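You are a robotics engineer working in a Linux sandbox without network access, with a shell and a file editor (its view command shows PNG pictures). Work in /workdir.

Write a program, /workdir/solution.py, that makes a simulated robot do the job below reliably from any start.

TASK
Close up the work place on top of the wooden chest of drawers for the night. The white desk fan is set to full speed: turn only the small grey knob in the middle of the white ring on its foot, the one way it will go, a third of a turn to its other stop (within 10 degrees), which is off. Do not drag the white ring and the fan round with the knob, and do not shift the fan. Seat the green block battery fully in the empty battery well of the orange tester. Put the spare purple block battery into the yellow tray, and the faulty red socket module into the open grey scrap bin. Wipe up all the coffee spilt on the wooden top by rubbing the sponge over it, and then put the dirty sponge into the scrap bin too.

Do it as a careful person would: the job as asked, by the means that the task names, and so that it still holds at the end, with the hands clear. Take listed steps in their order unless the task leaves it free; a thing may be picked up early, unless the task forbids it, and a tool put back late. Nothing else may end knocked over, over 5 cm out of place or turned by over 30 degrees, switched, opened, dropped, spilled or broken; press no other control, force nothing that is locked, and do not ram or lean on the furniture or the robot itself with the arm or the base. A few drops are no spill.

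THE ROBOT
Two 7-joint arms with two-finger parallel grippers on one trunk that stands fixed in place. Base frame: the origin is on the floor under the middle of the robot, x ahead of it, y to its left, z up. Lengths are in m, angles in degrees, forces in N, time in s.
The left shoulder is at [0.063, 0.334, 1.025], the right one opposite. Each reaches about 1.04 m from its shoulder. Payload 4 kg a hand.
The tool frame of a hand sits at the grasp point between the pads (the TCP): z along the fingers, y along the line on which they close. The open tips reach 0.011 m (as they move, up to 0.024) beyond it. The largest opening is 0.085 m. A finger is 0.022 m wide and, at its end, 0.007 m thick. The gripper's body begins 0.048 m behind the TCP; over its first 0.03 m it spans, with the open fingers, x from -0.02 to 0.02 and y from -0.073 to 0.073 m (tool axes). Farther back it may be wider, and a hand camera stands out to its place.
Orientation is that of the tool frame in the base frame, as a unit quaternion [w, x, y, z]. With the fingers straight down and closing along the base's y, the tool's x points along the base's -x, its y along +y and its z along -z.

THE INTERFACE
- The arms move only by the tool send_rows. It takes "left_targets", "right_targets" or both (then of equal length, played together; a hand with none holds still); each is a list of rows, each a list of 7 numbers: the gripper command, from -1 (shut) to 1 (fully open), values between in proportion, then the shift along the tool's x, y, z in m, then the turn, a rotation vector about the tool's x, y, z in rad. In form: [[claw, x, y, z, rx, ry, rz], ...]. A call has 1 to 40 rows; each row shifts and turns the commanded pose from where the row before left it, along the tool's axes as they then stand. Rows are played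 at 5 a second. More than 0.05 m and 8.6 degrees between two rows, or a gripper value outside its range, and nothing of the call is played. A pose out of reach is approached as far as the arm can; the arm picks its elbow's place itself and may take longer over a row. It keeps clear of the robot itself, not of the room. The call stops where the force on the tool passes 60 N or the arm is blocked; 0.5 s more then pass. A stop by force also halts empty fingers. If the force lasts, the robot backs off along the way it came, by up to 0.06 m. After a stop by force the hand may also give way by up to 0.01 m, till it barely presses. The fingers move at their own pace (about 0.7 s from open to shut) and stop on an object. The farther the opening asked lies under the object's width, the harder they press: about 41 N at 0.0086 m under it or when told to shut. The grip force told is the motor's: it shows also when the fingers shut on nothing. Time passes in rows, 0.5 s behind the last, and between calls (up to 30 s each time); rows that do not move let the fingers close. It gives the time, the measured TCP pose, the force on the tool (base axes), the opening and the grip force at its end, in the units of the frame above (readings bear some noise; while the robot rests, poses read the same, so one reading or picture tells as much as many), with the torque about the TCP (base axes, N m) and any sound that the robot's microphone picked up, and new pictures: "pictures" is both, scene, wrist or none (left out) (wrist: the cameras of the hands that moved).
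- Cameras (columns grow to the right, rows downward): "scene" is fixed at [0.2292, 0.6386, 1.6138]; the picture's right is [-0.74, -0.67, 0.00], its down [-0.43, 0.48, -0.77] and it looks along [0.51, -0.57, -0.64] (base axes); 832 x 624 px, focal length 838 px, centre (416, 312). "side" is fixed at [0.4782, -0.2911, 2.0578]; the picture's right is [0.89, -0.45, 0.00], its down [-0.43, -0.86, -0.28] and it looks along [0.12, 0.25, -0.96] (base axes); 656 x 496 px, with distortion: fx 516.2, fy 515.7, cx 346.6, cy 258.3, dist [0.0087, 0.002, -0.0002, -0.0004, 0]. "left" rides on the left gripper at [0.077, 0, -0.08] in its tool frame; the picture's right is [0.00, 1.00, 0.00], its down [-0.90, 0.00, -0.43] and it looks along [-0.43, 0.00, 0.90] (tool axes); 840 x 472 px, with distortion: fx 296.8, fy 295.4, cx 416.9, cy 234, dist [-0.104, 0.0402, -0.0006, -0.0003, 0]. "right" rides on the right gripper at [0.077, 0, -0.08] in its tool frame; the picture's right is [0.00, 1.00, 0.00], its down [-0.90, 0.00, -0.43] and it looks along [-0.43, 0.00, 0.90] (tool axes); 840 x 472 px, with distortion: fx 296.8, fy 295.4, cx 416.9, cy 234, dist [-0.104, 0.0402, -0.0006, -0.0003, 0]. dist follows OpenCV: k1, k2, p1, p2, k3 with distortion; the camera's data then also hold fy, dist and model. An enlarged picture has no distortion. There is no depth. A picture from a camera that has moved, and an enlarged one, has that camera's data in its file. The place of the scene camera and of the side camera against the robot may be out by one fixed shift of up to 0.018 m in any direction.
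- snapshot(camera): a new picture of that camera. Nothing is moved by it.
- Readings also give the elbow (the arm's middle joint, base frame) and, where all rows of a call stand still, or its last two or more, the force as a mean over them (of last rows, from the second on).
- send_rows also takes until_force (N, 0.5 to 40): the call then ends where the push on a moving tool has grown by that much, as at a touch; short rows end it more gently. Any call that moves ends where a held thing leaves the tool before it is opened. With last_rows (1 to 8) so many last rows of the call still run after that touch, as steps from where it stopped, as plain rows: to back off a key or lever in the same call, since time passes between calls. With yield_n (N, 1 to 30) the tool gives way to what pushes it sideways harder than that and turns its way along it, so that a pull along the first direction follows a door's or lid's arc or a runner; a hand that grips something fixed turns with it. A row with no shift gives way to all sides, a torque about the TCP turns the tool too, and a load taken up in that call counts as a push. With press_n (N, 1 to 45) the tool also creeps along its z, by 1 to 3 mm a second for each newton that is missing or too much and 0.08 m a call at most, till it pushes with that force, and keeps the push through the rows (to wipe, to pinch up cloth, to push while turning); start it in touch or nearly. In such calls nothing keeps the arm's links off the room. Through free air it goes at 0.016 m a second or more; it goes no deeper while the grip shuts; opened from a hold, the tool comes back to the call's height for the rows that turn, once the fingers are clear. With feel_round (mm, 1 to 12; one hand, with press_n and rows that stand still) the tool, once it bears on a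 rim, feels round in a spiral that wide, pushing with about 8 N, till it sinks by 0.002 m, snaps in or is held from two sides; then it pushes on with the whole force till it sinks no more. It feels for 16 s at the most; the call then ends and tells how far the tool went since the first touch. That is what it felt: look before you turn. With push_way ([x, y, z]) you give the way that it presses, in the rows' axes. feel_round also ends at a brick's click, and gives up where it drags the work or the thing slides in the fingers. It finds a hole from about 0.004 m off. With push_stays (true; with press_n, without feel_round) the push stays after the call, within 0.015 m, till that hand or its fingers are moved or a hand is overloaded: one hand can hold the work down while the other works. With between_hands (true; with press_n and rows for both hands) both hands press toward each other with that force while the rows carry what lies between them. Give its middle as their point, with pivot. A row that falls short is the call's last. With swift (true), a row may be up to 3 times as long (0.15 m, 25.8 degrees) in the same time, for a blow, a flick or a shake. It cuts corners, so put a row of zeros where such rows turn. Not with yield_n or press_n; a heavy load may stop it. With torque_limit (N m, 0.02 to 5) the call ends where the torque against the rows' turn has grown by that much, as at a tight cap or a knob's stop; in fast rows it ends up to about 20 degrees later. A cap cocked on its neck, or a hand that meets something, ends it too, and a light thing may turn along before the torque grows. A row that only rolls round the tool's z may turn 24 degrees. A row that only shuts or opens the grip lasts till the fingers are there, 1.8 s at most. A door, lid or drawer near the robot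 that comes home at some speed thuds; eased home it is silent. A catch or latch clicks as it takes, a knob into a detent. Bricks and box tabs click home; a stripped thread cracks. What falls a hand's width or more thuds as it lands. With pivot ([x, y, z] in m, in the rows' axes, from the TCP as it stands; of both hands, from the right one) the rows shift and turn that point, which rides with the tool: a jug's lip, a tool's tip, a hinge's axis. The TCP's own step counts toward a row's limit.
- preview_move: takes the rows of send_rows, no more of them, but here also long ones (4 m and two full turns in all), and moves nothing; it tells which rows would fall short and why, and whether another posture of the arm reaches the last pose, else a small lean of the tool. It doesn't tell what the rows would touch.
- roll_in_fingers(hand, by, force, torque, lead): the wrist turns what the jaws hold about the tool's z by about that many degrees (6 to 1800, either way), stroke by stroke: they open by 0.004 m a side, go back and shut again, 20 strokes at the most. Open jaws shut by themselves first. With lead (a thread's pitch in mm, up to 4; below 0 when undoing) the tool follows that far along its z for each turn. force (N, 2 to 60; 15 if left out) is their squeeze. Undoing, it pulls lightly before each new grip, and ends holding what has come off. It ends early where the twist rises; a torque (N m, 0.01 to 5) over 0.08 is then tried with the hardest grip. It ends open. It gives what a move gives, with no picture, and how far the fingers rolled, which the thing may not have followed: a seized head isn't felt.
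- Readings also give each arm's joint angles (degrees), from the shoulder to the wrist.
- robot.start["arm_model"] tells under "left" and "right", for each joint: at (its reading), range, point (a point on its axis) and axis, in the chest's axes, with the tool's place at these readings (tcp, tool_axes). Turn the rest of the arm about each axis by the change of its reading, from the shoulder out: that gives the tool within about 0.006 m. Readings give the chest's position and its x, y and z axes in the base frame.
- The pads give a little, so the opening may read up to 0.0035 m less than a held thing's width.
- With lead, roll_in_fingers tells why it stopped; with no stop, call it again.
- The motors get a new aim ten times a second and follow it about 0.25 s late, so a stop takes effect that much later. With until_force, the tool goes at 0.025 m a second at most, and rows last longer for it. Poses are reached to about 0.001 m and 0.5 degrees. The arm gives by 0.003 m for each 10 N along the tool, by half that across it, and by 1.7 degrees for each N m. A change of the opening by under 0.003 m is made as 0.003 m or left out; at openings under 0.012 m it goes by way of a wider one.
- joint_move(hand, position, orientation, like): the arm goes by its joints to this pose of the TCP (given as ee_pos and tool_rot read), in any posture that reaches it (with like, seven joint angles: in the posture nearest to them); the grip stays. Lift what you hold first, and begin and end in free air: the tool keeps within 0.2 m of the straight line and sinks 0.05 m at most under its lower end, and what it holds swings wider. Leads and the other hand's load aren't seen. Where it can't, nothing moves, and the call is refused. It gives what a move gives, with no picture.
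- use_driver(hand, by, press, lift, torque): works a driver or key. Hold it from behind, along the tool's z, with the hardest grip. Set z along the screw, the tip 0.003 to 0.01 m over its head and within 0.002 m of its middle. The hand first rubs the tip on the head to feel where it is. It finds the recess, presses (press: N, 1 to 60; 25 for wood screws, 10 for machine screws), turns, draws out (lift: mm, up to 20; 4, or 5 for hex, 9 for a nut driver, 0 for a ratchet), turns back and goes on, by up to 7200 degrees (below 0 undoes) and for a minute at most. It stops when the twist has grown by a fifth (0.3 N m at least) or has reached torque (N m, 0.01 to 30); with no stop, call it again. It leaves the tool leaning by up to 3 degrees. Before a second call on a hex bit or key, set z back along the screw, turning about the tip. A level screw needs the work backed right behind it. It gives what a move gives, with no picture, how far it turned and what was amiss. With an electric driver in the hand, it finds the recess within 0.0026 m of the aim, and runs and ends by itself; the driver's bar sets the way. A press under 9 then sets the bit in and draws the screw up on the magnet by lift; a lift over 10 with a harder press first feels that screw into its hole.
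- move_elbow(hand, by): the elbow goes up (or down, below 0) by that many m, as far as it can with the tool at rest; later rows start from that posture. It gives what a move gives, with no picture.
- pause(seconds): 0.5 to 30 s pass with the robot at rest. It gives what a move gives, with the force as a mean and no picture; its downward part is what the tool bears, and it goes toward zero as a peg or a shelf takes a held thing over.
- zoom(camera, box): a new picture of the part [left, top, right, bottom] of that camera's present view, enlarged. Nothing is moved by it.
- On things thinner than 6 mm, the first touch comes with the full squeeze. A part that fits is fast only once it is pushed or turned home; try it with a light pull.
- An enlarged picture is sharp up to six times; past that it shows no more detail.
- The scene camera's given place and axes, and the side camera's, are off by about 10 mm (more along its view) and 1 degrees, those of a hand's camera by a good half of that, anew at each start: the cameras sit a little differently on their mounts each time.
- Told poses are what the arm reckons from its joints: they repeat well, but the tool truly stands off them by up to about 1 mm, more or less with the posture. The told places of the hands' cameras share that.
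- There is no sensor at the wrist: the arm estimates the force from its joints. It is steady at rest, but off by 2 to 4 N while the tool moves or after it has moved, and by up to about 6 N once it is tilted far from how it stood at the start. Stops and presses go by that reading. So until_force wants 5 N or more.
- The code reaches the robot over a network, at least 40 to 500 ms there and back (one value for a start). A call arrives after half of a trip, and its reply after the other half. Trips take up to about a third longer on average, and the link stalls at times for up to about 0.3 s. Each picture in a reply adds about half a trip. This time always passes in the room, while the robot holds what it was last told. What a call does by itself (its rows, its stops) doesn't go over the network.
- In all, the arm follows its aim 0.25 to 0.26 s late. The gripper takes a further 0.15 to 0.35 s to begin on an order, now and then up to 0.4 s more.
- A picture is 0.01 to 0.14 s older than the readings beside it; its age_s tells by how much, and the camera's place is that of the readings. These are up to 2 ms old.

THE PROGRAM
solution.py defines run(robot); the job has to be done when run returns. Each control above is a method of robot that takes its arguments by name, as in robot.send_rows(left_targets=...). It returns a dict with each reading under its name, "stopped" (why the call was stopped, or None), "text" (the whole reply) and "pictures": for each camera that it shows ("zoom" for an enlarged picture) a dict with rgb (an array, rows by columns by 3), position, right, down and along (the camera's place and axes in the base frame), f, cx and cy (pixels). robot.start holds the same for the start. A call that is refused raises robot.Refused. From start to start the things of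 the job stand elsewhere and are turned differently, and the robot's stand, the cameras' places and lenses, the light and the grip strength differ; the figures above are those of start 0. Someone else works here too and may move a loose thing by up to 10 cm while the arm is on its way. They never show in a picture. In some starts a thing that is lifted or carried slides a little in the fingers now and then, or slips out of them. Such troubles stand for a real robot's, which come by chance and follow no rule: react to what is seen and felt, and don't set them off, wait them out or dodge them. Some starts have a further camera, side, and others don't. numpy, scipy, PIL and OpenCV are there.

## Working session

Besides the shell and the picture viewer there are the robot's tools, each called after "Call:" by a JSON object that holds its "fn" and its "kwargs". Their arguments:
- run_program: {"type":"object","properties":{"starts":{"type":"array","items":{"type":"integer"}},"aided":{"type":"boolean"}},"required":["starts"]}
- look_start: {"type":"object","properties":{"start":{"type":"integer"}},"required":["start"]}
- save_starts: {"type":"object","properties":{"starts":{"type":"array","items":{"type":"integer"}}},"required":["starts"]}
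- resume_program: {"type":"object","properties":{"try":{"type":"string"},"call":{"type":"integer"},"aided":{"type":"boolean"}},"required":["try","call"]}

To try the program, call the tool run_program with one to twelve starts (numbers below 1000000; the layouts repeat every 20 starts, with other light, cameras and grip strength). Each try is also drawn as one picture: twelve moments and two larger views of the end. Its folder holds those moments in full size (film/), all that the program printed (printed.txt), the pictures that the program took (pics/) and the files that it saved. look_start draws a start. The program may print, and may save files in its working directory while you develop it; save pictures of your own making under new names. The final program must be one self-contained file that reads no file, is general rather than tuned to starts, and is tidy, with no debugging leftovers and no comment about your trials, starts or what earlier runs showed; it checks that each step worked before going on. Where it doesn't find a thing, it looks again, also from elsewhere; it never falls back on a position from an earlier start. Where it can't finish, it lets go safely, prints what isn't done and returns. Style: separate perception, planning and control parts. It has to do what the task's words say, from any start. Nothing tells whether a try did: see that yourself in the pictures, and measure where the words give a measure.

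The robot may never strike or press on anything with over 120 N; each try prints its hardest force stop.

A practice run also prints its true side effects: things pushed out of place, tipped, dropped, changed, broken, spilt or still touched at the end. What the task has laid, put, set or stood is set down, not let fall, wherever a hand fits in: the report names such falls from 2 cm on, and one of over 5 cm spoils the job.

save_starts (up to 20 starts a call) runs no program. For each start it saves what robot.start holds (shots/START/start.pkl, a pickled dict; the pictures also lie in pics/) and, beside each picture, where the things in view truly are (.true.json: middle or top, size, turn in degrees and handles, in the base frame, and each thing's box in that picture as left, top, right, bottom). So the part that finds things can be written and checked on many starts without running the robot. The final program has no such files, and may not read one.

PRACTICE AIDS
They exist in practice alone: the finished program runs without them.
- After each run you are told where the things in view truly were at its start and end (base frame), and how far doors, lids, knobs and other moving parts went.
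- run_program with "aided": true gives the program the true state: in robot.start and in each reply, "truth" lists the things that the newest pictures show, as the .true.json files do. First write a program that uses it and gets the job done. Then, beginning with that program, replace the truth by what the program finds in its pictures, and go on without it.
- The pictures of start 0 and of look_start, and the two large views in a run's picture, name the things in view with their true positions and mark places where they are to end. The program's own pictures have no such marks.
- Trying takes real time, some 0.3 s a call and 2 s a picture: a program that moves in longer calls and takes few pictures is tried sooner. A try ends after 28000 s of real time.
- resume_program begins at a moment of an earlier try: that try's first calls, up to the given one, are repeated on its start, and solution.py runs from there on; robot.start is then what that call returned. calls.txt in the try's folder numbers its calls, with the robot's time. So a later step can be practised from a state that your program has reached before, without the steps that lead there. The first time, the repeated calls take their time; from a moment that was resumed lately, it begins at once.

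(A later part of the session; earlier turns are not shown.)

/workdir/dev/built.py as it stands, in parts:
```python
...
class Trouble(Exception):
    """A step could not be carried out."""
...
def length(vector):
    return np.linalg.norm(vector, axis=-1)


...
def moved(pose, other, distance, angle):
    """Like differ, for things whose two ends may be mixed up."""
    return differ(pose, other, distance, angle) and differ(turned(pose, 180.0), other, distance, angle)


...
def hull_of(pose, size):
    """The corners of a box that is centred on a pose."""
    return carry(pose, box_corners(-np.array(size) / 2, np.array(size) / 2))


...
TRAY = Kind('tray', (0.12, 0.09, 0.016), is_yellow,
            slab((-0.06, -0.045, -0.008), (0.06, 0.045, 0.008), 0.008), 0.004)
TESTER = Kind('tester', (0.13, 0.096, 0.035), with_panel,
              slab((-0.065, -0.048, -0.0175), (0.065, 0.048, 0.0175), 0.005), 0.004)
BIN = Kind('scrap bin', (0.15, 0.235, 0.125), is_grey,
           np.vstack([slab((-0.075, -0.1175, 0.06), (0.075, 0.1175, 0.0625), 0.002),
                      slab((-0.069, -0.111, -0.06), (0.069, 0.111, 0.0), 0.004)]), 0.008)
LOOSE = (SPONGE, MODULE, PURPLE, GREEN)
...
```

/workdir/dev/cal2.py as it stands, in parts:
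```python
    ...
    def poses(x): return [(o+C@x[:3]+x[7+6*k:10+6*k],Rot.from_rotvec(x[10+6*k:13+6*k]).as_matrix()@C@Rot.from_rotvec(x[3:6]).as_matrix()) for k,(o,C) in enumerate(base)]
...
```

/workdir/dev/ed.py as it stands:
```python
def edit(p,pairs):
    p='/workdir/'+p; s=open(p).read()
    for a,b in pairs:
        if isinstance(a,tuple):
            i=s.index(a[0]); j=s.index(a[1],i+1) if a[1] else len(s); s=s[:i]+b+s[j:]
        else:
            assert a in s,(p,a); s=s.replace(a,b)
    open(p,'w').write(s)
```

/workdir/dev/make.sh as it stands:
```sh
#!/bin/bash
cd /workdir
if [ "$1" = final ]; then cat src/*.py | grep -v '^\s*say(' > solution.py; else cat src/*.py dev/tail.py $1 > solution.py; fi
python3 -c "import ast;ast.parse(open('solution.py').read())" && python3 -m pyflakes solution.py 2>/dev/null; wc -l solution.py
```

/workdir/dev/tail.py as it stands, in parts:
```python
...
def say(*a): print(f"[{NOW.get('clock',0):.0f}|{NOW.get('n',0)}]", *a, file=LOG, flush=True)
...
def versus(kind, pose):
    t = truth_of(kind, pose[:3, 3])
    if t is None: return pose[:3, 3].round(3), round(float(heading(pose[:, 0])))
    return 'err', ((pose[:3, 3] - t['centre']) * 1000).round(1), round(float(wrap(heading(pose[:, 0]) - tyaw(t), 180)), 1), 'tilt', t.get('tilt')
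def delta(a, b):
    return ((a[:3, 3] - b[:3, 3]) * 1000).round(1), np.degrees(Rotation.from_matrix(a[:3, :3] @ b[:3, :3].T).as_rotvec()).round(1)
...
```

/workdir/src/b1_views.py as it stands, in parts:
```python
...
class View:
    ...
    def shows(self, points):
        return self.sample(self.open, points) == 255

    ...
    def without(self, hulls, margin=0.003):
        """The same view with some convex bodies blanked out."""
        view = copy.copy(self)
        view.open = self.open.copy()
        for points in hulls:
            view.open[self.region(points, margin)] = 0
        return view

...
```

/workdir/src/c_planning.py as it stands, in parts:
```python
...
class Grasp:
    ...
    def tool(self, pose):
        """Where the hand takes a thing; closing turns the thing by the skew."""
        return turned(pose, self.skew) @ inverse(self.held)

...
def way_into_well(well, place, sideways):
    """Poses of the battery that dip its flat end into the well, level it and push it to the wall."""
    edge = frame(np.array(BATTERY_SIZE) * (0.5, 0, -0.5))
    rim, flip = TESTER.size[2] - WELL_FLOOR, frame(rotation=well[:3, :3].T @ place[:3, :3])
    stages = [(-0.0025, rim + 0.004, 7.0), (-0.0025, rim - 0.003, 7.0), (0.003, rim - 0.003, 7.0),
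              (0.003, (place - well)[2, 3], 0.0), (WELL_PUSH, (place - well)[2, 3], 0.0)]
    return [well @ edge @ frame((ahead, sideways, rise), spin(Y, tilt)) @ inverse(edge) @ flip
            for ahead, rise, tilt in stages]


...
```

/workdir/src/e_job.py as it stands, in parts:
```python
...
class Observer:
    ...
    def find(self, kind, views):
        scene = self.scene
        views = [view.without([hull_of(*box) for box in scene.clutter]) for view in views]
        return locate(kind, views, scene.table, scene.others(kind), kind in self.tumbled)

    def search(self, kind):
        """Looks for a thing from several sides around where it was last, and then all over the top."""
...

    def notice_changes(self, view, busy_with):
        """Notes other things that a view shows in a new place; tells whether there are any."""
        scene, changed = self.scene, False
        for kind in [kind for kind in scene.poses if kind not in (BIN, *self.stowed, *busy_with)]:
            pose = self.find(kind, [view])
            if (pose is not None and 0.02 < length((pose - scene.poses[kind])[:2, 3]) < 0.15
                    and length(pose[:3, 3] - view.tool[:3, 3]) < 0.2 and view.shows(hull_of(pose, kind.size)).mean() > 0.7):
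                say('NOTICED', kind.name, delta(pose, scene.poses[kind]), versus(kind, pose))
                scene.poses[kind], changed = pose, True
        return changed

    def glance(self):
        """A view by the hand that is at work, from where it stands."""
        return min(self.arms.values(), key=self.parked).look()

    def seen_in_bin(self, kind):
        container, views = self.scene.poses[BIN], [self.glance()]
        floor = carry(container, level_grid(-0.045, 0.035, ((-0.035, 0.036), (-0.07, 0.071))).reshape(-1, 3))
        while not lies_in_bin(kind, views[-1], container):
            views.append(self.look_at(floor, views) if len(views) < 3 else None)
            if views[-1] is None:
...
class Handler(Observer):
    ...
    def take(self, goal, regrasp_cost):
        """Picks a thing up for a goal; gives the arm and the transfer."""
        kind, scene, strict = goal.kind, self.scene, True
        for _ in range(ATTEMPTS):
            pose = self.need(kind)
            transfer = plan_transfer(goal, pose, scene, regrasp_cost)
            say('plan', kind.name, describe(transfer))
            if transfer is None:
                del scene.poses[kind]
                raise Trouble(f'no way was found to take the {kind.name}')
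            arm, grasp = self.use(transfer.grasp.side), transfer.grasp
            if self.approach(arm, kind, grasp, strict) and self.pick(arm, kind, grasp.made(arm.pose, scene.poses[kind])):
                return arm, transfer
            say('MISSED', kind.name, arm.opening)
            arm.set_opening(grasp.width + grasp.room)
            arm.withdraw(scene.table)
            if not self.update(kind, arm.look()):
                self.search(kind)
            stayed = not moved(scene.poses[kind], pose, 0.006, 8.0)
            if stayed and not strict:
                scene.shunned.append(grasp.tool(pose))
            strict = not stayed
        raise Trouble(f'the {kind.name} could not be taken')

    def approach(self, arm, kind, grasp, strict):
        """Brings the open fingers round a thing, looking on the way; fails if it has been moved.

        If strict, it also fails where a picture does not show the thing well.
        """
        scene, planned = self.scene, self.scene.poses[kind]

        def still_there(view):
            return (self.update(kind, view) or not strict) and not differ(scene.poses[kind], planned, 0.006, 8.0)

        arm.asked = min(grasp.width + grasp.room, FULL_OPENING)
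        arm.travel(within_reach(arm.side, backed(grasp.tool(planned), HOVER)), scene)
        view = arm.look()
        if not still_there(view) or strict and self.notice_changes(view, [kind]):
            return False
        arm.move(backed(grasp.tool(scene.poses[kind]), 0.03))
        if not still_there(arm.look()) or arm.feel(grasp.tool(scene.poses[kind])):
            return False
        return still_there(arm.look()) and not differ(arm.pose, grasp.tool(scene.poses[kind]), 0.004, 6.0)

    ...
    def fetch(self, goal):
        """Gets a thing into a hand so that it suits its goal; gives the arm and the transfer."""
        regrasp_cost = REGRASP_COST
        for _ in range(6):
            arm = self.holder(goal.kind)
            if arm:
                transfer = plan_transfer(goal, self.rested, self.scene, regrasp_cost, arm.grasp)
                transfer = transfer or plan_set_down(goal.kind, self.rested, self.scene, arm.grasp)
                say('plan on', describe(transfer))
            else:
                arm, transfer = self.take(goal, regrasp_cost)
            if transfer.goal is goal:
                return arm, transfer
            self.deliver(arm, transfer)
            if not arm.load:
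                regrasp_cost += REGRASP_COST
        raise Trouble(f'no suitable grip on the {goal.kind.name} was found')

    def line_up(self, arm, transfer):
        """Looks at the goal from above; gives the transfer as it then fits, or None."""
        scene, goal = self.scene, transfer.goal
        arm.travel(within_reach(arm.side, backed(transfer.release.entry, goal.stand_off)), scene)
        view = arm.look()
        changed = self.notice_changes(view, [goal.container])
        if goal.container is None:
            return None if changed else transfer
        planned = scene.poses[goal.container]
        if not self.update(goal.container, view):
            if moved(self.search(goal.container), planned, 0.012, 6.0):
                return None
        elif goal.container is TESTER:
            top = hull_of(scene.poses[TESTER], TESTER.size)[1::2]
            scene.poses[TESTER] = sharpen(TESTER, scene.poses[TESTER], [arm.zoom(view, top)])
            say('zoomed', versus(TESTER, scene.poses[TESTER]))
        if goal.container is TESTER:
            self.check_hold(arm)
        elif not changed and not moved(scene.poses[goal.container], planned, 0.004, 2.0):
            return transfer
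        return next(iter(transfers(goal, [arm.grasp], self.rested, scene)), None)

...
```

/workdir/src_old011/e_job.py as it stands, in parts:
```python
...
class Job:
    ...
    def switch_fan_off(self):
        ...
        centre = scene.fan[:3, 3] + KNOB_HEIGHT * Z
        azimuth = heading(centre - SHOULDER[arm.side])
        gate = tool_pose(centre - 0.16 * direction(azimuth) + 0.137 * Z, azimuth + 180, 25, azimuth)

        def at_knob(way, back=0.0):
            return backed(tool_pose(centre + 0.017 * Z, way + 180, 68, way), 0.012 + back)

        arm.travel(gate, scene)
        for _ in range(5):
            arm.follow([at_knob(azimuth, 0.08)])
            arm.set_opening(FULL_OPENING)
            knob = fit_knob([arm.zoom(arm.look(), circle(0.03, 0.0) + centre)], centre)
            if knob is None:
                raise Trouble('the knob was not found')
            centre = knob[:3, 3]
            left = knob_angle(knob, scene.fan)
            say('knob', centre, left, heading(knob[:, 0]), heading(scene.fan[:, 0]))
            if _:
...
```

View /workdir/view/m.png

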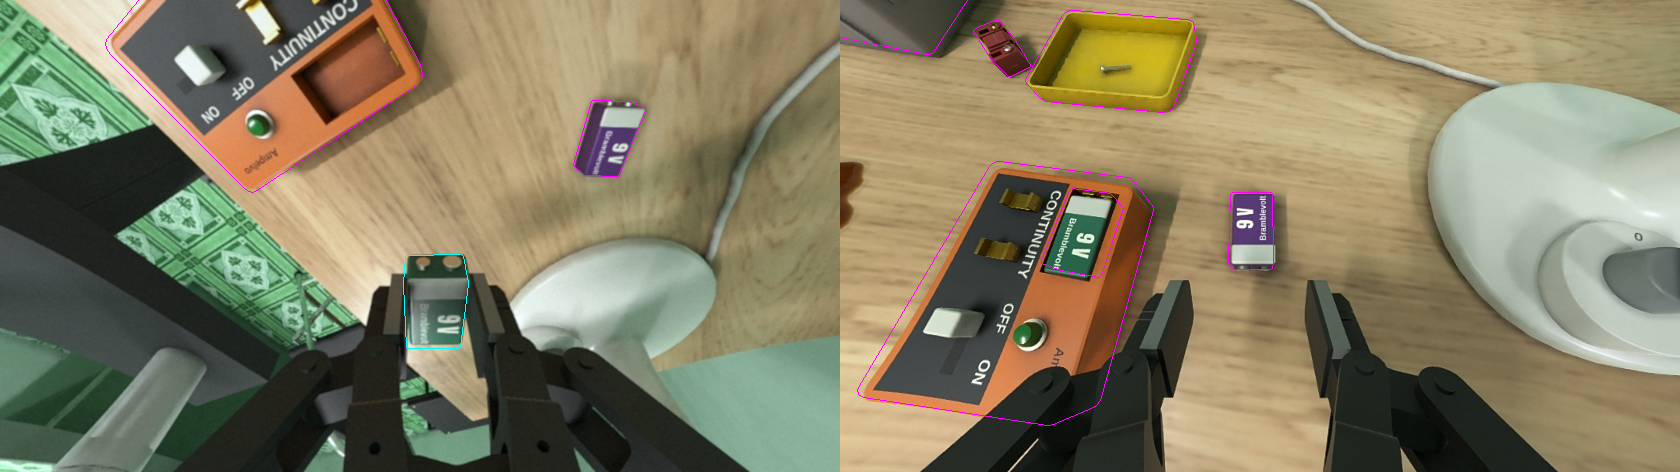

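```bash
cd /workdir; awk -F'[|\\]]' '{n=$2+0; if (n>=52 && n<=79) print}' runs/039_start242/log.txt | cut -c1-210; echo; awk -F'[|\\]]' '{n=$2+0; if (n>=78 && n<=93) print}' runs/039_start253/log.txt | cut -c1-210
```

```text
[82|52] zoomed ('err', array([ 1.3,  0.1, -3.4]), -0.2, 'tilt', 0)
[82|54]    find_held [0. 0. 0.] 0.97 0.97
[82|54] held (array([-0.2,  0.6,  0. ]), 'tilt', 0, 0)
[86|56]    . send r 3 [ 0.7287 -0.1152  0.9293] [ 17  57  -7  37   8  80 -21] [-0.3, -0.5, 1.0] 0.0261 41.7 
[88|57]    . send r 4 [ 0.727  -0.1153  0.9157] [ 18  51  -6  53  10  64 -24] [-0.4, 0.9, -1.1] 0.0261 40.6 
[90|58]    . send r 2 [ 0.7274 -0.1154  0.9099] [ 18  51  -5  53  10  63 -25] [0.2, 0.1, 1.3] 0.0261 41.0 
[91|59]    . send r 2 [ 0.7225 -0.1152  0.9108] [ 18  50  -5  55  11  62 -25] [3.1, -0.2, -1.8] 0.0261 41.3 
[92|60]    . send r 4 [ 0.7249 -0.1149  0.9084] [ 17  57  -7  40   8  77 -22] [-1.5, 0.1, 5.8] 0.0261 41.8 
[93|61]    . send r 1 [ 0.7242 -0.1153  0.9085] [ 17  57  -7  41   8  76 -22] [1.4, 0.7, 3.5] 0.0261 40.8 
[94|62]    . send r 1 [ 0.7262 -0.1146  0.9083] [ 17  58  -7  39   8  78 -21] [-0.7, 0.0, 4.4] 0.0261 40.9 
[94|64]    find_held [0. 0. 0.] 0.97 0.97
[94|64] held (array([-0.3,  0.3,  0.6]), 'tilt', 0, 0)
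[94|64] well 0.0 (array([-0.8,  0.4,  5. ]), array([-0.1,  0.3,  0.2])) [-1.1899 -1.1379 -0.8985 -0.8465]
[97|65]    . send r 3 [ 0.7265 -0.1154  0.9211] [ 17  57  -6  38   8  79 -21] [0.2, 0.3, -2.5] 0.0261 41.0 
[99|66]    . send r 4 [ 0.7263 -0.1174  0.9177] [ 18  50  -5  54  10  63 -24] [-0.1, 0.8, -1.4] 0.0261 41.3 
[100|67]    . send r 1 [ 0.7279 -0.1175  0.9157] [ 17  51  -5  53  10  63 -24] [0.0, 0.8, 0.3] 0.0261 41.4 
[100|68]    . send r 1 [ 0.7268 -0.1159  0.9152] [ 18  51  -5  53  10  64 -24] [0.4, -0.6, -0.2] 0.0261 40.6 
[101|69]    . send r 1 [ 0.7276 -0.1178  0.9154] [ 17  51  -5  53  10  63 -24] [0.6, 0.5, 0.1] 0.0261 40.7 
[102|70]    . send r 2 [ 0.7274 -0.1171  0.9082] [ 18  51  -5  54  10  62 -24] [-0.5, -0.5, 0.4] 0.0261 41.1 
[104|71]    . send r 2 [ 0.7224 -0.1171  0.9085] [ 18  50  -5  56  10  61 -25] [1.7, 1.9, -0.9] 0.0261 41.5 
[105|72]    . send r 4 [ 0.7261 -0.1176  0.9031] [ 16  57  -7  42   8  75 -21] [2.4, 0.7, -0.4] 0.0261 41.0 
[106|73]    . send r 1 [ 0.7244 -0.1179  0.9032] [ 16  56  -7  43   8  74 -21] [2.8, 0.1, 0.9] 0.0261 40.9 
[106|75]    find_held [0. 0. 0.] 0.97 0.97
[106|75] held (array([0.3, 0.3, 0.6]), 'tilt', 0, 0)
[106|75] well 0.002 (array([ 0.9, -0.9, -0.1]), array([ 0.3, -0.2,  0.2])) [-6.2584 -6.1027 -6.0706 -5.9149]
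[106|76] release True (array([-4.6, -2.9, -0.1]), array([ 0.3, -0.2,  0.2])) fall 0 {'centre': [0.727, -0.118, 0.877], 'yaw': -180.0, 'tilt': 0, 'foot_top_z': [0.868, 0.886]}
[109|77]    . send r 1 [ 0.7236 -0.1177  0.9032] [ 16  56  -7  43   8  74 -21] [0.5, 0.0, -0.8] 0.032 0.0 
[110|78]    . send r 2 [ 0.7286 -0.1155  0.9282] [ 17  57  -6  37   8  79 -21] [0.3, 1.1, -0.5] 0.0317 0.0 
[110|79] after {'centre': [0.728, -0.118, 0.868], 'yaw': 180.0, 'tilt': 0, 'foot_top_z': [0.86, 0.877]}

[141|78] probe [5.208 0.608] {'centre': [0.68, -0.067, 0.872], 'yaw': 180.0, 'tilt': 9, 'foot_top_z': [0.86, 0.884]}
[143|79]    . send r 1 [ 0.6689 -0.0647  0.9242] [ 29  49  10  54  -5  70 -22] [-0.3, -2.9, -0.1] 0.0 30.6 
[145|80]    . send r 1 [ 0.6689 -0.0647  0.9242] [ 29  49  10  54  -5  70 -22] [-0.5, -3.2, -0.2] 0.0852 0.1 
[147|81]    . send r 1 [ 0.669  -0.0647  0.9242] [ 29  49  10  54  -5  70 -22] [-0.3, -3.1, -0.3] 0.0352 0.1 
[148|83]    . send r 2 [ 0.6848 -0.0654  0.9266] [ 28  52  10  46  -5  75 -21] [0.2, -1.0, -0.6] 0.0352 0.0 
[151|84]    . send r 7 [ 0.685  -0.0651  0.8997] [ 28  53  10  50  -5  71 -21] [0.3, -1.5, -0.2] 0.0352 0.1 
[153|85]    . send r 1 [ 0.6853 -0.0656  0.9004] [ 28  53  10  50  -5  71 -21] [0.4, -1.5, 0.0] 0.026 36.9 
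[156|88]    . send r 3 [ 0.685  -0.0653  0.9124] [ 28  53  10  48  -5  73 -21] [0.3, -3.0, -1.2] 0.026 37.0 
[157|89]    . send r 4 [ 0.6814 -0.0649  0.9424] [ 28  51  10  46  -5  77 -21] [-1.2, -1.4, -1.6] 0.026 37.0 
[160|91]    . send r 5 [ 0.646  -0.1693  0.9747] [ 18  46   8  50  -6  86 -12] [-2.2, 0.5, -0.6] 0.0179 0.1 STOP stopped in row 5 (right hand): the held thing left the tool; the commanded pose is now the measur
[161|92]    . send r 1 [ 0.646  -0.1693  0.9748] [ 18  46   8  50  -6  86 -12] [-2.0, 0.2, -0.1] 0.0179 0.0 
[161|93] SLIP green battery {'centre': [0.687, -0.132, 0.848], 'yaw': 176.0, 'tilt': 0, 'foot_top_z': [0.84, 0.857]}
```

```bash
cd /workdir/dev; python3 - <<'E'
from ed import edit
edit('src/c_planning.py',[
("""    stages = [(-0.0025, rim + 0.004, 7.0), (-0.0025, rim - 0.003, 7.0), (0.003, rim - 0.003, 7.0),
""","""    stages = [(-0.0025, rim + 0.004, 7.0), (-0.0025, rim - 0.0045, 7.0), (0.003, rim - 0.0045, 7.0),
"""),
])
edit('src/e_job.py',[
(("    def notice_changes(","    def glance("),'''    def notice_changes(self, view, busy_with):
        """Notes other small things that a view shows at a new place on the top; tells whether there are any."""
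        scene, changed = self.scene, False
        view = view.without([hull_of(scene.poses[kind], kind.size) for kind in (TESTER, TRAY) if kind in scene.poses])
        for kind in [kind for kind in LOOSE if kind in scene.poses and kind not in (*self.stowed, busy_with)]:
            pose = self.find(kind, [view])
            if (pose is not None and 0.02 < length((pose - scene.poses[kind])[:2, 3]) < 0.15
                    and length(pose[:3, 3] - view.tool[:3, 3]) < 0.2
                    and view.shows(hull_of(pose, kind.size)).mean() > 0.7):
                say('NOTICED', kind.name, delta(pose, scene.poses[kind]), versus(kind, pose))
                scene.poses[kind], changed = pose, True
        return changed

    def look_again(self):
        """Finds anew everything that may have been moved."""
        for kind in [kind for kind in self.scene.poses if kind not in (BIN, *self.stowed)]:
            with suppress(Trouble):
                self.search(kind)

'''),
("self.notice_changes(view, [kind])","self.notice_changes(view, kind)"),
("self.notice_changes(view, [goal.container])","self.notice_changes(view)"),
("def notice_changes(self, view, busy_with):","def notice_changes(self, view, busy_with=None):"),
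("                del scene.poses[kind]\n","                self.look_again()\n"),
("        for _ in range(6):\n            arm = self.holder","        for _ in range(5):\n            arm = self.holder"),
("        raise Trouble(f'no suitable","        self.look_again()\n        raise Trouble(f'no suitable"),
])
E
grep -n "def without" -A12 ../src/b1_views.py; grep -h "MISSED" ../runs/0[23]*/log.txt | wc -l; grep -l "MISSED" ../runs/0[23]*/log.txt
```

```text
99:    def without(self, hulls, margin=0.003):
100-        """The same view with some convex bodies blanked out."""
101-        view = copy.copy(self)
102-        view.open = self.open.copy()
103-        for points in hulls:
104-            view.open[self.region(points, margin)] = 0
105-        return view
106-
107-    def past(self, hidden):
108-        """A test of which points of the tool frame the camera shows well past some bodies."""
109-        clear = cv2.erode(self._unhidden(hidden), disc(12))
110-        return lambda points: self.sample(clear, carry(self.tool, points)) == 255
111-
18
../runs/020_start170/log.txt
../runs/022_start181/log.txt
../runs/022_start183/log.txt
../runs/022_start184/log.txt
../runs/022_start189/log.txt
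../runs/028_start209/log.txt
../runs/029_start220/log.txt
../runs/029_start225/log.txt
../runs/029_start229/log.txt
../runs/029_start231/log.txt
../runs/029_start233/log.txt
../runs/029_start235/log.txt
../runs/038_start240/log.txt
../runs/038_start253/log.txt
../runs/038_start255/log.txt
../runs/038_start256/log.txt
```

```bash
cd /workdir; dev/make.sh
```

```text
2578 solution.py
```

Call:
{"fn": "run_program", "kwargs": {"starts": [260,261,262,263,264,265,266,267,268,269]}}

```text
start 260: the program ran to its end; ended at 324 s after 223 calls; force stops 0; side effects: none; picture: runs/040_start260/film.png
truly, at the start (base frame, m): desk fan speed dial middle [0.697, -0.413, 0.887], turned to 120.0 degrees (shut 0.0, open 120.0); block battery middle [0.578, -0.325, 0.848], turned 152.0 degrees; battery well top [0.681, -0.115, 0.86], turned 180.0 degrees; block battery middle [0.761, -0.237, 0.848], turned 14.0 degrees; parts tray middle [0.84, -0.07, 0.848], turned -90.0 degrees; socket module middle [0.596, 0.055, 0.849], turned -31.0 degrees; scrap bin middle [0.868, 0.187, 0.902], turned -162.0 degrees; sponge middle [0.671, 0.314, 0.856]; tester switch middle [0.624, -0.074, 0.881], slid to 0.0 (shut 0.0, open 0.016)
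truly, at the end (base frame, m): desk fan speed dial middle [0.697, -0.413, 0.887], turned to 0.3 degrees (shut 0.0, open 120.0); block battery middle [0.679, -0.116, 0.868], turned 179.0 degrees; battery well top [0.679, -0.116, 0.86], turned 180.0 degrees; block battery middle [0.865, -0.065, 0.85], turned 88.0 degrees; parts tray middle [0.84, -0.07, 0.848], turned -90.0 degrees; socket module middle [0.91, 0.161, 0.853], turned -34.0 degrees; scrap bin middle [0.868, 0.187, 0.902], turned -162.0 degrees; sponge middle [0.876, 0.217, 0.86]; desk fan vanes middle [0.724, -0.421, 1.105], turned to 458753.3 degrees (shut 0.0, open 180.0); kitchen scale tare button middle [0.584, 0.415, 0.859], slid to -0.0 (shut 0.0, open 0.002); desk fan middle [0.765, -0.432, 1.039], turned -105.0 degrees; kitchen scale middle [0.67, 0.47, 0.849], turned -90.0 degrees; tester switch middle [0.623, -0.074, 0.881], slid to 0.0 (shut 0.0, open 0.016); continuity tester middle [0.649, -0.091, 0.861], turned 180.0 degrees
truly, parts that move: desk fan speed dial turns from 0 (shut) to 120 (open) degrees: 120 at the start, 0.3 to 120 on the way, 0.3 at the end; tester switch slides from 0 (shut) to 16 (open) mm: 0 at the start, 0 to 0 on the way, 0 at the end; desk fan vanes turns from 0 (shut) to 180 (open) degrees: 108061 at the start, 108061 to 458753 on the way, 458753 at the end; kitchen scale tare button slides from 0 (shut) to 2 (open) mm: -0 at the start, -0 to -0 on the way, -0 at the end; top left drawer unit drawer slides from 0 (shut) to 353 (open) mm: 0 at the start, 0 to 0 on the way, 0 at the end; silver terminal screw turns from 0 (shut) to 720 (open) degrees: 0 at the start, 0 to 0 on the way, 0 at the end; brass terminal screw turns from 0 (shut) to 720 (open) degrees: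 0 at the start, 0 to 0 on the way, 0 at the end; top right drawer unit drawer slides from 0 (shut) to 353 (open) mm: 0 at the start, 0 to 0 on the way, 0 at the end

start 261: the program ran to its end; ended at 486 s after 300 calls; force stops 0; side effects: none; picture: runs/040_start261/film.png
truly, at the start (base frame, m): desk fan speed dial middle [0.697, -0.463, 0.887], turned to 120.0 degrees (shut 0.0, open 120.0); block battery middle [0.622, -0.218, 0.848], turned -5.0 degrees; battery well top [0.681, -0.165, 0.86], turned 180.0 degrees; block battery middle [0.68, -0.055, 0.848], turned 89.0 degrees; parts tray middle [0.84, -0.12, 0.848], turned -90.0 degrees; socket module middle [0.597, -0.026, 0.849], turned 168.0 degrees; scrap bin middle [0.865, 0.096, 0.902], turned 105.0 degrees; sponge middle [0.599, 0.192, 0.856]; tester switch middle [0.624, -0.124, 0.881], slid to 0.0 (shut 0.0, open 0.016)
truly, at the end (base frame, m): desk fan speed dial middle [0.697, -0.463, 0.887], turned to 0.2 degrees (shut 0.0, open 120.0); block battery middle [0.68, -0.165, 0.868], turned 180.0 degrees; battery well top [0.68, -0.165, 0.86], turned 180.0 degrees; block battery middle [0.854, -0.144, 0.85], turned 44.0 degrees; parts tray middle [0.84, -0.12, 0.848], turned -90.0 degrees; socket module middle [0.884, 0.089, 0.853], turned 151.0 degrees; scrap bin middle [0.865, 0.096, 0.902], turned 105.0 degrees; sponge middle [0.882, 0.093, 0.879]; desk fan vanes middle [0.724, -0.471, 1.105], turned to 473907.4 degrees (shut 0.0, open 180.0); kitchen scale tare button middle [0.584, 0.365, 0.859], slid to -0.0 (shut 0.0, open 0.002); kitchen scale middle [0.67, 0.42, 0.849], turned -90.0 degrees; desk fan middle [0.764, -0.482, 1.039], turned -105.0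 degrees; tester switch middle [0.623, -0.124, 0.881], slid to 0.0 (shut 0.0, open 0.016); continuity tester middle [0.649, -0.14, 0.861], turned 180.0 degrees
truly, parts that move: desk fan speed dial turns from 0 (shut) to 120 (open) degrees: 120 at the start, 0.2 to 120 on the way, 0.2 at the end; tester switch slides from 0 (shut) to 16 (open) mm: 0 at the start, 0 to 0 on the way, 0 at the end; desk fan vanes turns from 0 (shut) to 180 (open) degrees: 82911.8 at the start, 82911.8 to 473907 on the way, 473907 at the end; kitchen scale tare button slides from 0 (shut) to 2 (open) mm: -0 at the start, -0 to -0 on the way, -0 at the end; top left drawer unit drawer slides from 0 (shut) to 353 (open) mm: 0 at the start, 0 to 0 on the way, 0 at the end; brass terminal screw turns from 0 (shut) to 720 (open) degrees: 0 at the start, 0 to 0 on the way, 0 at the end; silver terminal screw turns from 0 (shut) to 720 (open) degrees: 0 at the start, 0 to 0 on the way, 0 at the end; top right drawer unit drawer slides from 0 (shut) to 353 (open) mm: 0 at the start, 0 to 0 on the way, 0 at the end

start 262: the program ran to its end; ended at 429 s after 284 calls; force stops 0; side effects: none; picture: runs/040_start262/film.png
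truly, at the start (base frame, m): desk fan speed dial middle [0.747, -0.413, 0.887], turned to 120.0 degrees (shut 0.0, open 120.0); block battery middle [0.617, -0.373, 0.848], turned -159.0 degrees; battery well top [0.731, -0.115, 0.86], turned 180.0 degrees; block battery middle [0.778, -0.237, 0.848], turned -23.0 degrees; parts tray middle [0.89, -0.07, 0.848], turned -90.0 degrees; socket module middle [0.612, 0.055, 0.849], turned -114.0 degrees; scrap bin middle [0.916, 0.137, 0.902], turned 4.0 degrees; sponge middle [0.629, 0.271, 0.856]
truly, at the end (base frame, m): desk fan speed dial middle [0.747, -0.413, 0.887], turned to 0.0 degrees (shut 0.0, open 120.0); block battery middle [0.726, -0.116, 0.868], turned 180.0 degrees; battery well top [0.726, -0.116, 0.86], turned 179.0 degrees; block battery middle [0.88, -0.101, 0.85], turned -23.0 degrees; parts tray middle [0.89, -0.07, 0.848], turned -90.0 degrees; socket module middle [0.953, 0.157, 0.853], turned -168.0 degrees; scrap bin middle [0.916, 0.137, 0.902], turned 4.0 degrees; sponge middle [0.915, 0.144, 0.891]; desk fan vanes middle [0.774, -0.421, 1.105], turned to 477504.0 degrees (shut 0.0, open 180.0); kitchen scale tare button middle [0.634, 0.415, 0.859], slid to -0.0 (shut 0.0, open 0.002); kitchen scale middle [0.72, 0.47, 0.849], turned -90.0 degrees; desk fan middle [0.814, -0.432, 1.039], turned -105.0 degrees; tester switch middle [0.67, -0.074, 0.881], slid to 0.0 (shut 0.0, open 0.016); continuity tester middle [0.696, -0.091, 0.861], turned 179.0 degrees
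truly, parts that move: desk fan speed dial turns from 0 (shut) to 120 (open) degrees: 120 at the start, -0 to 120 on the way, 0 at the end; desk fan vanes turns from 0 (shut) to 180 (open) degrees: 108398 at the start, 108398 to 477504 on the way, 477504 at the end; tester switch slides from 0 (shut) to 16 (open) mm: 0 at the start, 0 to 0 on the way, 0 at the end; kitchen scale tare button slides from 0 (shut) to 2 (open) mm: -0 at the start, -0 to -0 on the way, -0 at the end; top left drawer unit drawer slides from 0 (shut) to 353 (open) mm: 0 at the start, 0 to 0 on the way, 0 at the end; silver terminal screw turns from 0 (shut) to 720 (open) degrees: 0 at the start, 0 to 0 on the way, 0 at the end; brass terminal screw turns from 0 (shut) to 720 (open) degrees: 0 at the start, 0 to 0 on the way, 0 at the end; top right drawer unit drawer slides from 0 (shut) to 353 (open) mm: 0 at the start, 0 to 0 on the way, 0 at the end

start 263: the program ran to its end; ended at 411 s after 265 calls; force stops 0; side effects: none; picture: runs/040_start263/film.png
truly, at the start (base frame, m): desk fan speed dial middle [0.697, -0.413, 0.887], turned to 120.0 degrees (shut 0.0, open 120.0); block battery middle [0.581, -0.347, 0.848], turned 107.0 degrees; battery well top [0.681, -0.115, 0.86], turned 180.0 degrees; block battery middle [0.735, -0.219, 0.848], turned -91.0 degrees; parts tray middle [0.84, -0.07, 0.848], turned -90.0 degrees; socket module middle [0.795, -0.21, 0.849], turned -90.0 degrees; scrap bin middle [0.917, 0.126, 0.902], turned 179.0 degrees; sponge middle [0.685, 0.247, 0.856]; tester switch middle [0.624, -0.074, 0.881], slid to 0.0 (shut 0.0, open 0.016)
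truly, at the end (base frame, m): desk fan speed dial middle [0.697, -0.413, 0.887], turned to 0.0 degrees (shut 0.0, open 120.0); block battery middle [0.678, -0.116, 0.868], turned 180.0 degrees; battery well top [0.678, -0.116, 0.86], turned 179.0 degrees; block battery middle [0.86, -0.059, 0.85], turned -76.0 degrees; parts tray middle [0.84, -0.07, 0.848], turned -90.0 degrees; socket module middle [0.961, 0.117, 0.853], turned -162.0 degrees; scrap bin middle [0.917, 0.126, 0.902], turned 179.0 degrees; sponge middle [0.92, 0.114, 0.891]; desk fan vanes middle [0.724, -0.421, 1.105], turned to 467801.4 degrees (shut 0.0, open 180.0); kitchen scale tare button middle [0.584, 0.415, 0.859], slid to -0.0 (shut 0.0, open 0.002); desk fan middle [0.764, -0.432, 1.039], turned -105.0 degrees; kitchen scale middle [0.67, 0.47, 0.849], turned -90.0 degrees; tester switch middle [0.622, -0.074, 0.881], slid to 0.0 (shut 0.0, open 0.016); continuity tester middle [0.648, -0.091, 0.861], turned 179.0 degrees
truly, parts that move: desk fan speed dial turns from 0 (shut) to 120 (open) degrees: 120 at the start, -0 to 120 on the way, 0 at the end; tester switch slides from 0 (shut) to 16 (open) mm: 0 at the start, 0 to 0 on the way, 0 at the end; desk fan vanes turns from 0 (shut) to 180 (open) degrees: 107471 at the start, 107471 to 467801 on the way, 467801 at the end; kitchen scale tare button slides from 0 (shut) to 2 (open) mm: -0 at the start, -0 to -0 on the way, -0 at the end; top left drawer unit drawer slides from 0 (shut) to 353 (open) mm: 0 at the start, 0 to 0 on the way, 0 at the end; top right drawer unit drawer slides from 0 (shut) to 353 (open) mm: 0 at the start, 0 to 0 on the way, 0 at the end; brass terminal screw turns from 0 (shut) to 720 (open) degrees: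 0 at the start, 0 to 0 on the way, 0 at the end; silver terminal screw turns from 0 (shut) to 720 (open) degrees: 0 at the start, 0 to 0 on the way, 0 at the end

start 264: the program ran to its end; ended at 364 s after 246 calls; force stops 0; side effects: none; picture: runs/040_start264/film.png
truly, at the start (base frame, m): desk fan speed dial middle [0.697, -0.413, 0.887], turned to 120.0 degrees (shut 0.0, open 120.0); block battery middle [0.582, -0.229, 0.848], turned 175.0 degrees; battery well top [0.681, -0.115, 0.86], turned 180.0 degrees; block battery middle [0.661, -0.205, 0.848], turned 170.0 degrees; parts tray middle [0.84, -0.07, 0.848], turned -90.0 degrees; socket module middle [0.68, 0.028, 0.849], turned -158.0 degrees; scrap bin middle [0.865, 0.145, 0.902], turned -98.0 degrees; sponge middle [0.58, 0.284, 0.856]; tester switch middle [0.624, -0.074, 0.881], slid to 0.0 (shut 0.0, open 0.016); desk fan vanes middle [0.724, -0.421, 1.105], turned to 47933.4 degrees (shut 0.0, open 180.0); continuity tester middle [0.65, -0.09, 0.861], turned 180.0 degrees
truly, at the end (base frame, m): desk fan speed dial middle [0.697, -0.413, 0.887], turned to 0.3 degrees (shut 0.0, open 120.0); block battery middle [0.677, -0.115, 0.868], turned 179.0 degrees; battery well top [0.677, -0.116, 0.86], turned 179.0 degrees; block battery middle [0.828, -0.1, 0.85], turned 154.0 degrees; parts tray middle [0.84, -0.07, 0.848], turned -90.0 degrees; socket module middle [0.882, 0.117, 0.853], turned 134.0 degrees; scrap bin middle [0.865, 0.145, 0.902], turned -98.0 degrees; sponge middle [0.895, 0.141, 0.874]; desk fan vanes middle [0.724, -0.421, 1.105], turned to 447063.4 degrees (shut 0.0, open 180.0); kitchen scale tare button middle [0.584, 0.415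, 0.859], slid to -0.0 (shut 0.0, open 0.002); desk fan middle [0.765, -0.432, 1.039], turned -105.0 degrees; kitchen scale middle [0.67, 0.47, 0.849], turned -90.0 degrees; tester switch middle [0.621, -0.074, 0.881], slid to 0.0 (shut 0.0, open 0.016); continuity tester middle [0.647, -0.091, 0.861], turned 179.0 degrees
truly, parts that move: desk fan speed dial turns from 0 (shut) to 120 (open) degrees: 120 at the start, 0.3 to 120 on the way, 0.3 at the end; tester switch slides from 0 (shut) to 16 (open) mm: 0 at the start, 0 to 0 on the way, 0 at the end; desk fan vanes turns from 0 (shut) to 180 (open) degrees: 47933.4 at the start, 47933.4 to 447063 on the way, 447063 at the end; kitchen scale tare button slides from 0 (shut) to 2 (open) mm: -0 at the start, -0 to -0 on the way, -0 at the end; top left drawer unit drawer slides from 0 (shut) to 353 (open) mm: 0 at the start, 0 to 0 on the way, 0 at the end; brass terminal screw turns from 0 (shut) to 720 (open) degrees: 0 at the start, 0 to 0 on the way, 0 at the end; silver terminal screw turns from 0 (shut) to 720 (open) degrees: 0 at the start, 0 to 0 on the way, 0 at the end; top right drawer unit drawer slides from 0 (shut) to 353 (open) mm: 0 at the start, 0 to 0 on the way, 0 at the end

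start 265: the program ran to its end; ended at 351 s after 266 calls; force stops 0; side effects: none; picture: runs/040_start265/film.png
truly, at the start (base frame, m): desk fan speed dial middle [0.697, -0.363, 0.887], turned to 120.0 degrees (shut 0.0, open 120.0); block battery middle [0.589, -0.164, 0.848], turned -137.0 degrees; battery well top [0.681, -0.065, 0.86], turned 180.0 degrees; block battery middle [0.588, -0.263, 0.848], turned 76.0 degrees; parts tray middle [0.84, -0.02, 0.848], turned -90.0 degrees; socket module middle [0.622, 0.082, 0.849], turned -177.0 degrees; scrap bin middle [0.85, 0.251, 0.902], turned -25.0 degrees; sponge middle [0.661, 0.304, 0.856]; desk fan vanes middle [0.724, -0.371, 1.105], turned to 47849.1 degrees (shut 0.0, open 180.0); tester switch middle [0.624, -0.024, 0.881], slid to 0.0 (shut 0.0, open 0.016); continuity tester middle [0.65, -0.04, 0.861], turned 180.0 degrees; desk fan middle [0.765, -0.382, 1.039], turned -105.0 degrees
truly, at the end (base frame, m): desk fan speed dial middle [0.697, -0.363, 0.887], turned to 0.2 degrees (shut 0.0, open 120.0); block battery middle [0.678, -0.066, 0.868], turned 180.0 degrees; battery well top [0.678, -0.066, 0.86], turned 179.0 degrees; block battery middle [0.847, -0.051, 0.85], turned 32.0 degrees; parts tray middle [0.84, -0.02, 0.848], turned -90.0 degrees; socket module middle [0.878, 0.237, 0.853], turned -161.0 degrees; scrap bin middle [0.85, 0.251, 0.902], turned -25.0 degrees; sponge middle [0.858, 0.25, 0.876]; desk fan vanes middle [0.724, -0.371, 1.105], turned to 412431.8 degrees (shut 0.0, open 180.0); kitchen scale tare button middle [0.584, 0.465, 0.859], slid to -0.0 (shut 0.0, open 0.002); desk fan middle [0.764, -0.382, 1.039], turned -105.0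 degrees; kitchen scale middle [0.67, 0.52, 0.849], turned -90.0 degrees
truly, parts that move: desk fan speed dial turns from 0 (shut) to 120 (open) degrees: 120 at the start, 0.2 to 120 on the way, 0.2 at the end; desk fan vanes turns from 0 (shut) to 180 (open) degrees: 47849.1 at the start, 47849.1 to 412432 on the way, 412432 at the end; tester switch slides from 0 (shut) to 16 (open) mm: 0 at the start, 0 to 0 on the way, 0 at the end; kitchen scale tare button slides from 0 (shut) to 2 (open) mm: -0 at the start, -0 to -0 on the way, -0 at the end; brass terminal screw turns from 0 (shut) to 720 (open) degrees: 0 at the start, 0 to 0 on the way, 0 at the end; silver terminal screw turns from 0 (shut) to 720 (open) degrees: 0 at the start, 0 to 0 on the way, 0 at the end; top left drawer unit drawer slides from 0 (shut) to 353 (open) mm: 0 at the start, 0 to 0 on the way, 0 at the end; top right drawer unit drawer slides from 0 (shut) to 353 (open) mm: 0 at the start, 0 to 0 on the way, 0 at the end

start 266: the program ran to its end; ended at 589 s after 331 calls; force stops 0; side effects: sponge was let fall 2 cm into its place; picture: runs/040_start266/film.png
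truly, at the start (base frame, m): desk fan speed dial middle [0.747, -0.413, 0.887], turned to 120.0 degrees (shut 0.0, open 120.0); block battery middle [0.615, -0.35, 0.848], turned 5.0 degrees; battery well top [0.731, -0.115, 0.86], turned 180.0 degrees; block battery middle [0.609, -0.237, 0.848], turned -55.0 degrees; parts tray middle [0.89, -0.07, 0.848], turned -90.0 degrees; socket module middle [0.758, -0.201, 0.849], turned 77.0 degrees; scrap bin middle [0.956, 0.163, 0.902], turned 177.0 degrees; sponge middle [0.664, 0.292, 0.856]; tester switch middle [0.674, -0.074, 0.881], slid to 0.0 (shut 0.0, open 0.016)
truly, at the end (base frame, m): desk fan speed dial middle [0.747, -0.413, 0.887], turned to 0.0 degrees (shut 0.0, open 120.0); block battery middle [0.725, -0.116, 0.868], turned 180.0 degrees; battery well top [0.725, -0.116, 0.86], turned 178.0 degrees; block battery middle [0.904, -0.094, 0.85], turned 38.0 degrees; parts tray middle [0.89, -0.07, 0.848], turned -90.0 degrees; socket module middle [0.898, 0.141, 0.866], turned -94.0 degrees; scrap bin middle [0.956, 0.163, 0.902], turned 177.0 degrees; sponge middle [0.959, 0.188, 0.86]; desk fan vanes middle [0.774, -0.42, 1.105], turned to 544061.3 degrees (shut 0.0, open 180.0); kitchen scale tare button middle [0.634, 0.415, 0.859], slid to -0.0 (shut 0.0, open 0.002); kitchen scale middle [0.72, 0.47, 0.849], turned -90.0 degrees; desk fan middle [0.815, -0.431, 1.039], turned -105.0 degrees; tester switch middle [0.669, -0.074, 0.881], slid to 0.0 (shut 0.0, open 0.016); continuity tester middle [0.695, -0.09, 0.861], turned 178.0 degrees
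truly, parts that move: desk fan speed dial turns from 0 (shut) to 120 (open) degrees: 120 at the start, 0 to 120 on the way, 0 at the end; tester switch slides from 0 (shut) to 16 (open) mm: 0 at the start, 0 to 0 on the way, 0 at the end; desk fan vanes turns from 0 (shut) to 180 (open) degrees: 107935 at the start, 107935 to 544061 on the way, 544061 at the end; kitchen scale tare button slides from 0 (shut) to 2 (open) mm: -0 at the start, -0 to -0 on the way, -0 at the end; top left drawer unit drawer slides from 0 (shut) to 353 (open) mm: 0 at the start, 0 to 0 on the way, 0 at the end; top right drawer unit drawer slides from 0 (shut) to 353 (open) mm: 0 at the start, 0 to 0 on the way, 0 at the end; silver terminal screw turns from 0 (shut) to 720 (open) degrees: 0 at the start, 0 to 0 on the way, 0 at the end; brass terminal screw turns from 0 (shut) to 720 (open) degrees: 0 at the start, 0 to 0 on the way, 0 at the end

start 267: the program ran to its end; ended at 429 s after 300 calls; force stops 0; side effects: none; picture: runs/040_start267/film.png
truly, at the start (base frame, m): desk fan speed dial middle [0.697, -0.413, 0.887], turned to 120.0 degrees (shut 0.0, open 120.0); block battery middle [0.727, -0.006, 0.848], turned 6.0 degrees; battery well top [0.681, -0.115, 0.86], turned 180.0 degrees; block battery middle [0.799, -0.232, 0.848], turned -121.0 degrees; parts tray middle [0.84, -0.07, 0.848], turned -90.0 degrees; socket module middle [0.658, -0.004, 0.849], turned 32.0 degrees; scrap bin middle [0.903, 0.165, 0.902], turned -170.0 degrees; sponge middle [0.629, 0.306, 0.856]; tester switch middle [0.624, -0.074, 0.881], slid to 0.0 (shut 0.0, open 0.016); desk fan vanes middle [0.725, -0.42, 1.105], turned to 47638.4 degrees (shut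 0.0, open 180.0); continuity tester middle [0.65, -0.09, 0.861], turned 180.0 degrees
truly, at the end (base frame, m): desk fan speed dial middle [0.697, -0.413, 0.887], turned to 0.0 degrees (shut 0.0, open 120.0); block battery middle [0.677, -0.116, 0.868], turned 180.0 degrees; battery well top [0.678, -0.116, 0.86], turned 179.0 degrees; block battery middle [0.858, -0.057, 0.85], turned -75.0 degrees; parts tray middle [0.84, -0.07, 0.848], turned -90.0 degrees; socket module middle [0.913, 0.167, 0.853], turned 36.0 degrees; scrap bin middle [0.903, 0.165, 0.902], turned -170.0 degrees; sponge middle [0.908, 0.219, 0.868]; desk fan vanes middle [0.724, -0.42, 1.105], turned to 432635.9 degrees (shut 0.0, open 180.0); kitchen scale tare button middle [0.584, 0.415, 0.859], slid to -0.0 (shut 0.0, open 0.002); desk fan middle [0.765, -0.431, 1.039], turned -105.0 degrees; kitchen scale middle [0.67, 0.47, 0.849], turned -90.0 degrees; tester switch middle [0.621, -0.074, 0.881], slid to 0.0 (shut 0.0, open 0.016); continuity tester middle [0.647, -0.09, 0.861], turned 179.0 degrees
truly, parts that move: desk fan speed dial turns from 0 (shut) to 120 (open) degrees: 120 at the start, 0 to 120 on the way, 0 at the end; tester switch slides from 0 (shut) to 16 (open) mm: 0 at the start, 0 to 0 on the way, 0 at the end; desk fan vanes turns from 0 (shut) to 180 (open) degrees: 47638.4 at the start, 47638.4 to 432636 on the way, 432636 at the end; kitchen scale tare button slides from 0 (shut) to 2 (open) mm: -0 at the start, -0 to -0 on the way, -0 at the end; top left drawer unit drawer slides from 0 (shut) to 353 (open) mm: 0 at the start, 0 to 0 on the way, 0 at the end; brass terminal screw turns from 0 (shut) to 720 (open) degrees: 0 at the start, 0 to 0 on the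 way, 0 at the end; silver terminal screw turns from 0 (shut) to 720 (open) degrees: 0 at the start, 0 to 0 on the way, 0 at the end; top right drawer unit drawer slides from 0 (shut) to 353 (open) mm: 0 at the start, 0 to 0 on the way, 0 at the end

start 268: the program ran to its end; ended at 429 s after 317 calls; force stops 0; side effects: none; picture: runs/040_start268/film.png
truly, at the start (base frame, m): desk fan speed dial middle [0.697, -0.413, 0.887], turned to 120.0 degrees (shut 0.0, open 120.0); block battery middle [0.656, -0.235, 0.848], turned -17.0 degrees; battery well top [0.681, -0.115, 0.86], turned 180.0 degrees; block battery middle [0.783, -0.223, 0.848], turned 128.0 degrees; parts tray middle [0.84, -0.07, 0.848], turned -90.0 degrees; socket module middle [0.743, -0.136, 0.849], turned 81.0 degrees; scrap bin middle [0.868, 0.157, 0.902], turned -81.0 degrees; sponge middle [0.619, 0.32, 0.856]; tester switch middle [0.624, -0.074, 0.881], slid to 0.0 (shut 0.0, open 0.016)
truly, at the end (base frame, m): desk fan speed dial middle [0.697, -0.413, 0.887], turned to 0.1 degrees (shut 0.0, open 120.0); block battery middle [0.678, -0.116, 0.868], turned 179.0 degrees; battery well top [0.678, -0.116, 0.86], turned 179.0 degrees; block battery middle [0.853, -0.094, 0.85], turned -157.0 degrees; parts tray middle [0.84, -0.07, 0.848], turned -90.0 degrees; socket module middle [0.877, 0.148, 0.853], turned 42.0 degrees; scrap bin middle [0.868, 0.157, 0.902], turned -81.0 degrees; sponge middle [0.913, 0.156, 0.873]; desk fan vanes middle [0.724, -0.421, 1.105], turned to 457818.8 degrees (shut 0.0, open 180.0); kitchen scale tare button middle [0.584, 0.415, 0.859], slid to -0.0 (shut 0.0, open 0.002); desk fan middle [0.764, -0.432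, 1.039], turned -105.0 degrees; kitchen scale middle [0.67, 0.47, 0.849], turned -90.0 degrees; tester switch middle [0.622, -0.074, 0.881], slid to 0.0 (shut 0.0, open 0.016); continuity tester middle [0.648, -0.09, 0.861], turned 179.0 degrees
truly, parts that move: desk fan speed dial turns from 0 (shut) to 120 (open) degrees: 120 at the start, 0.1 to 120 on the way, 0.1 at the end; tester switch slides from 0 (shut) to 16 (open) mm: 0 at the start, 0 to 0 on the way, 0 at the end; desk fan vanes turns from 0 (shut) to 180 (open) degrees: 108229 at the start, 108229 to 457819 on the way, 457819 at the end; kitchen scale tare button slides from 0 (shut) to 2 (open) mm: -0 at the start, -0 to -0 on the way, -0 at the end; top left drawer unit drawer slides from 0 (shut) to 353 (open) mm: 0 at the start, 0 to 0 on the way, 0 at the end; brass terminal screw turns from 0 (shut) to 720 (open) degrees: 0 at the start, 0 to 0 on the way, 0 at the end; silver terminal screw turns from 0 (shut) to 720 (open) degrees: 0 at the start, 0 to 0 on the way, -0 at the end; top right drawer unit drawer slides from 0 (shut) to 353 (open) mm: 0 at the start, 0 to 0 on the way, 0 at the end

start 269: the program ran to its end; ended at 320 s after 220 calls; force stops 0; side effects: none; picture: runs/040_start269/film.png
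truly, at the start (base frame, m): desk fan speed dial middle [0.697, -0.363, 0.887], turned to 120.0 degrees (shut 0.0, open 120.0); block battery middle [0.639, -0.133, 0.848], turned 117.0 degrees; battery well top [0.681, -0.065, 0.86], turned 180.0 degrees; block battery middle [0.762, -0.178, 0.848], turned 24.0 degrees; parts tray middle [0.84, -0.02, 0.848], turned -90.0 degrees; socket module middle [0.575, 0.092, 0.849], turned -80.0 degrees; scrap bin middle [0.828, 0.271, 0.902], turned -176.0 degrees; sponge middle [0.604, 0.285, 0.856]
truly, at the end (base frame, m): desk fan speed dial middle [0.697, -0.363, 0.887], turned to 0.0 degrees (shut 0.0, open 120.0); block battery middle [0.677, -0.066, 0.868], turned -180.0 degrees; battery well top [0.678, -0.066, 0.86], turned 179.0 degrees; block battery middle [0.859, -0.015, 0.85], turned 99.0 degrees; parts tray middle [0.84, -0.02, 0.848], turned -90.0 degrees; socket module middle [0.856, 0.303, 0.853], turned 132.0 degrees; scrap bin middle [0.828, 0.271, 0.902], turned -176.0 degrees; sponge middle [0.841, 0.266, 0.871]; desk fan vanes middle [0.724, -0.371, 1.105], turned to 454541.4 degrees (shut 0.0, open 180.0); kitchen scale tare button middle [0.584, 0.465, 0.859], slid to -0.0 (shut 0.0, open 0.002); desk fan middle [0.765, -0.382, 1.039], turned -105.0 degrees; kitchen scale middle [0.67, 0.52, 0.849], turned -90.0 degrees; brass terminal screw middle [0.849, 0.319, 0.862], turned to 0.0 degrees (shut 0.0, open 720.0)
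truly, parts that move: desk fan speed dial turns from 0 (shut) to 120 (open) degrees: 120 at the start, -0 to 120 on the way, 0 at the end; desk fan vanes turns from 0 (shut) to 180 (open) degrees: 108735 at the start, 108735 to 454541 on the way, 454541 at the end; kitchen scale tare button slides from 0 (shut) to 2 (open) mm: -0 at the start, -0 to -0 on the way, -0 at the end; tester switch slides from 0 (shut) to 16 (open) mm: 0 at the start, 0 to 0 on the way, 0 at the end; silver terminal screw turns from 0 (shut) to 720 (open) degrees: 0 at the start, 0 to 0 on the way, 0 at the end; brass terminal screw turns from 0 (shut) to 720 (open) degrees: 0 at the start, 0 to 0 on the way, 0 at the end; top left drawer unit drawer slides from 0 (shut) to 353 (open) mm: 0 at the start, 0 to 0 on the way, 0 at the end; top right drawer unit drawer slides from 0 (shut) to 353 (open) mm: 0 at the start, 0 to 0 on the way, 0 at the end
```

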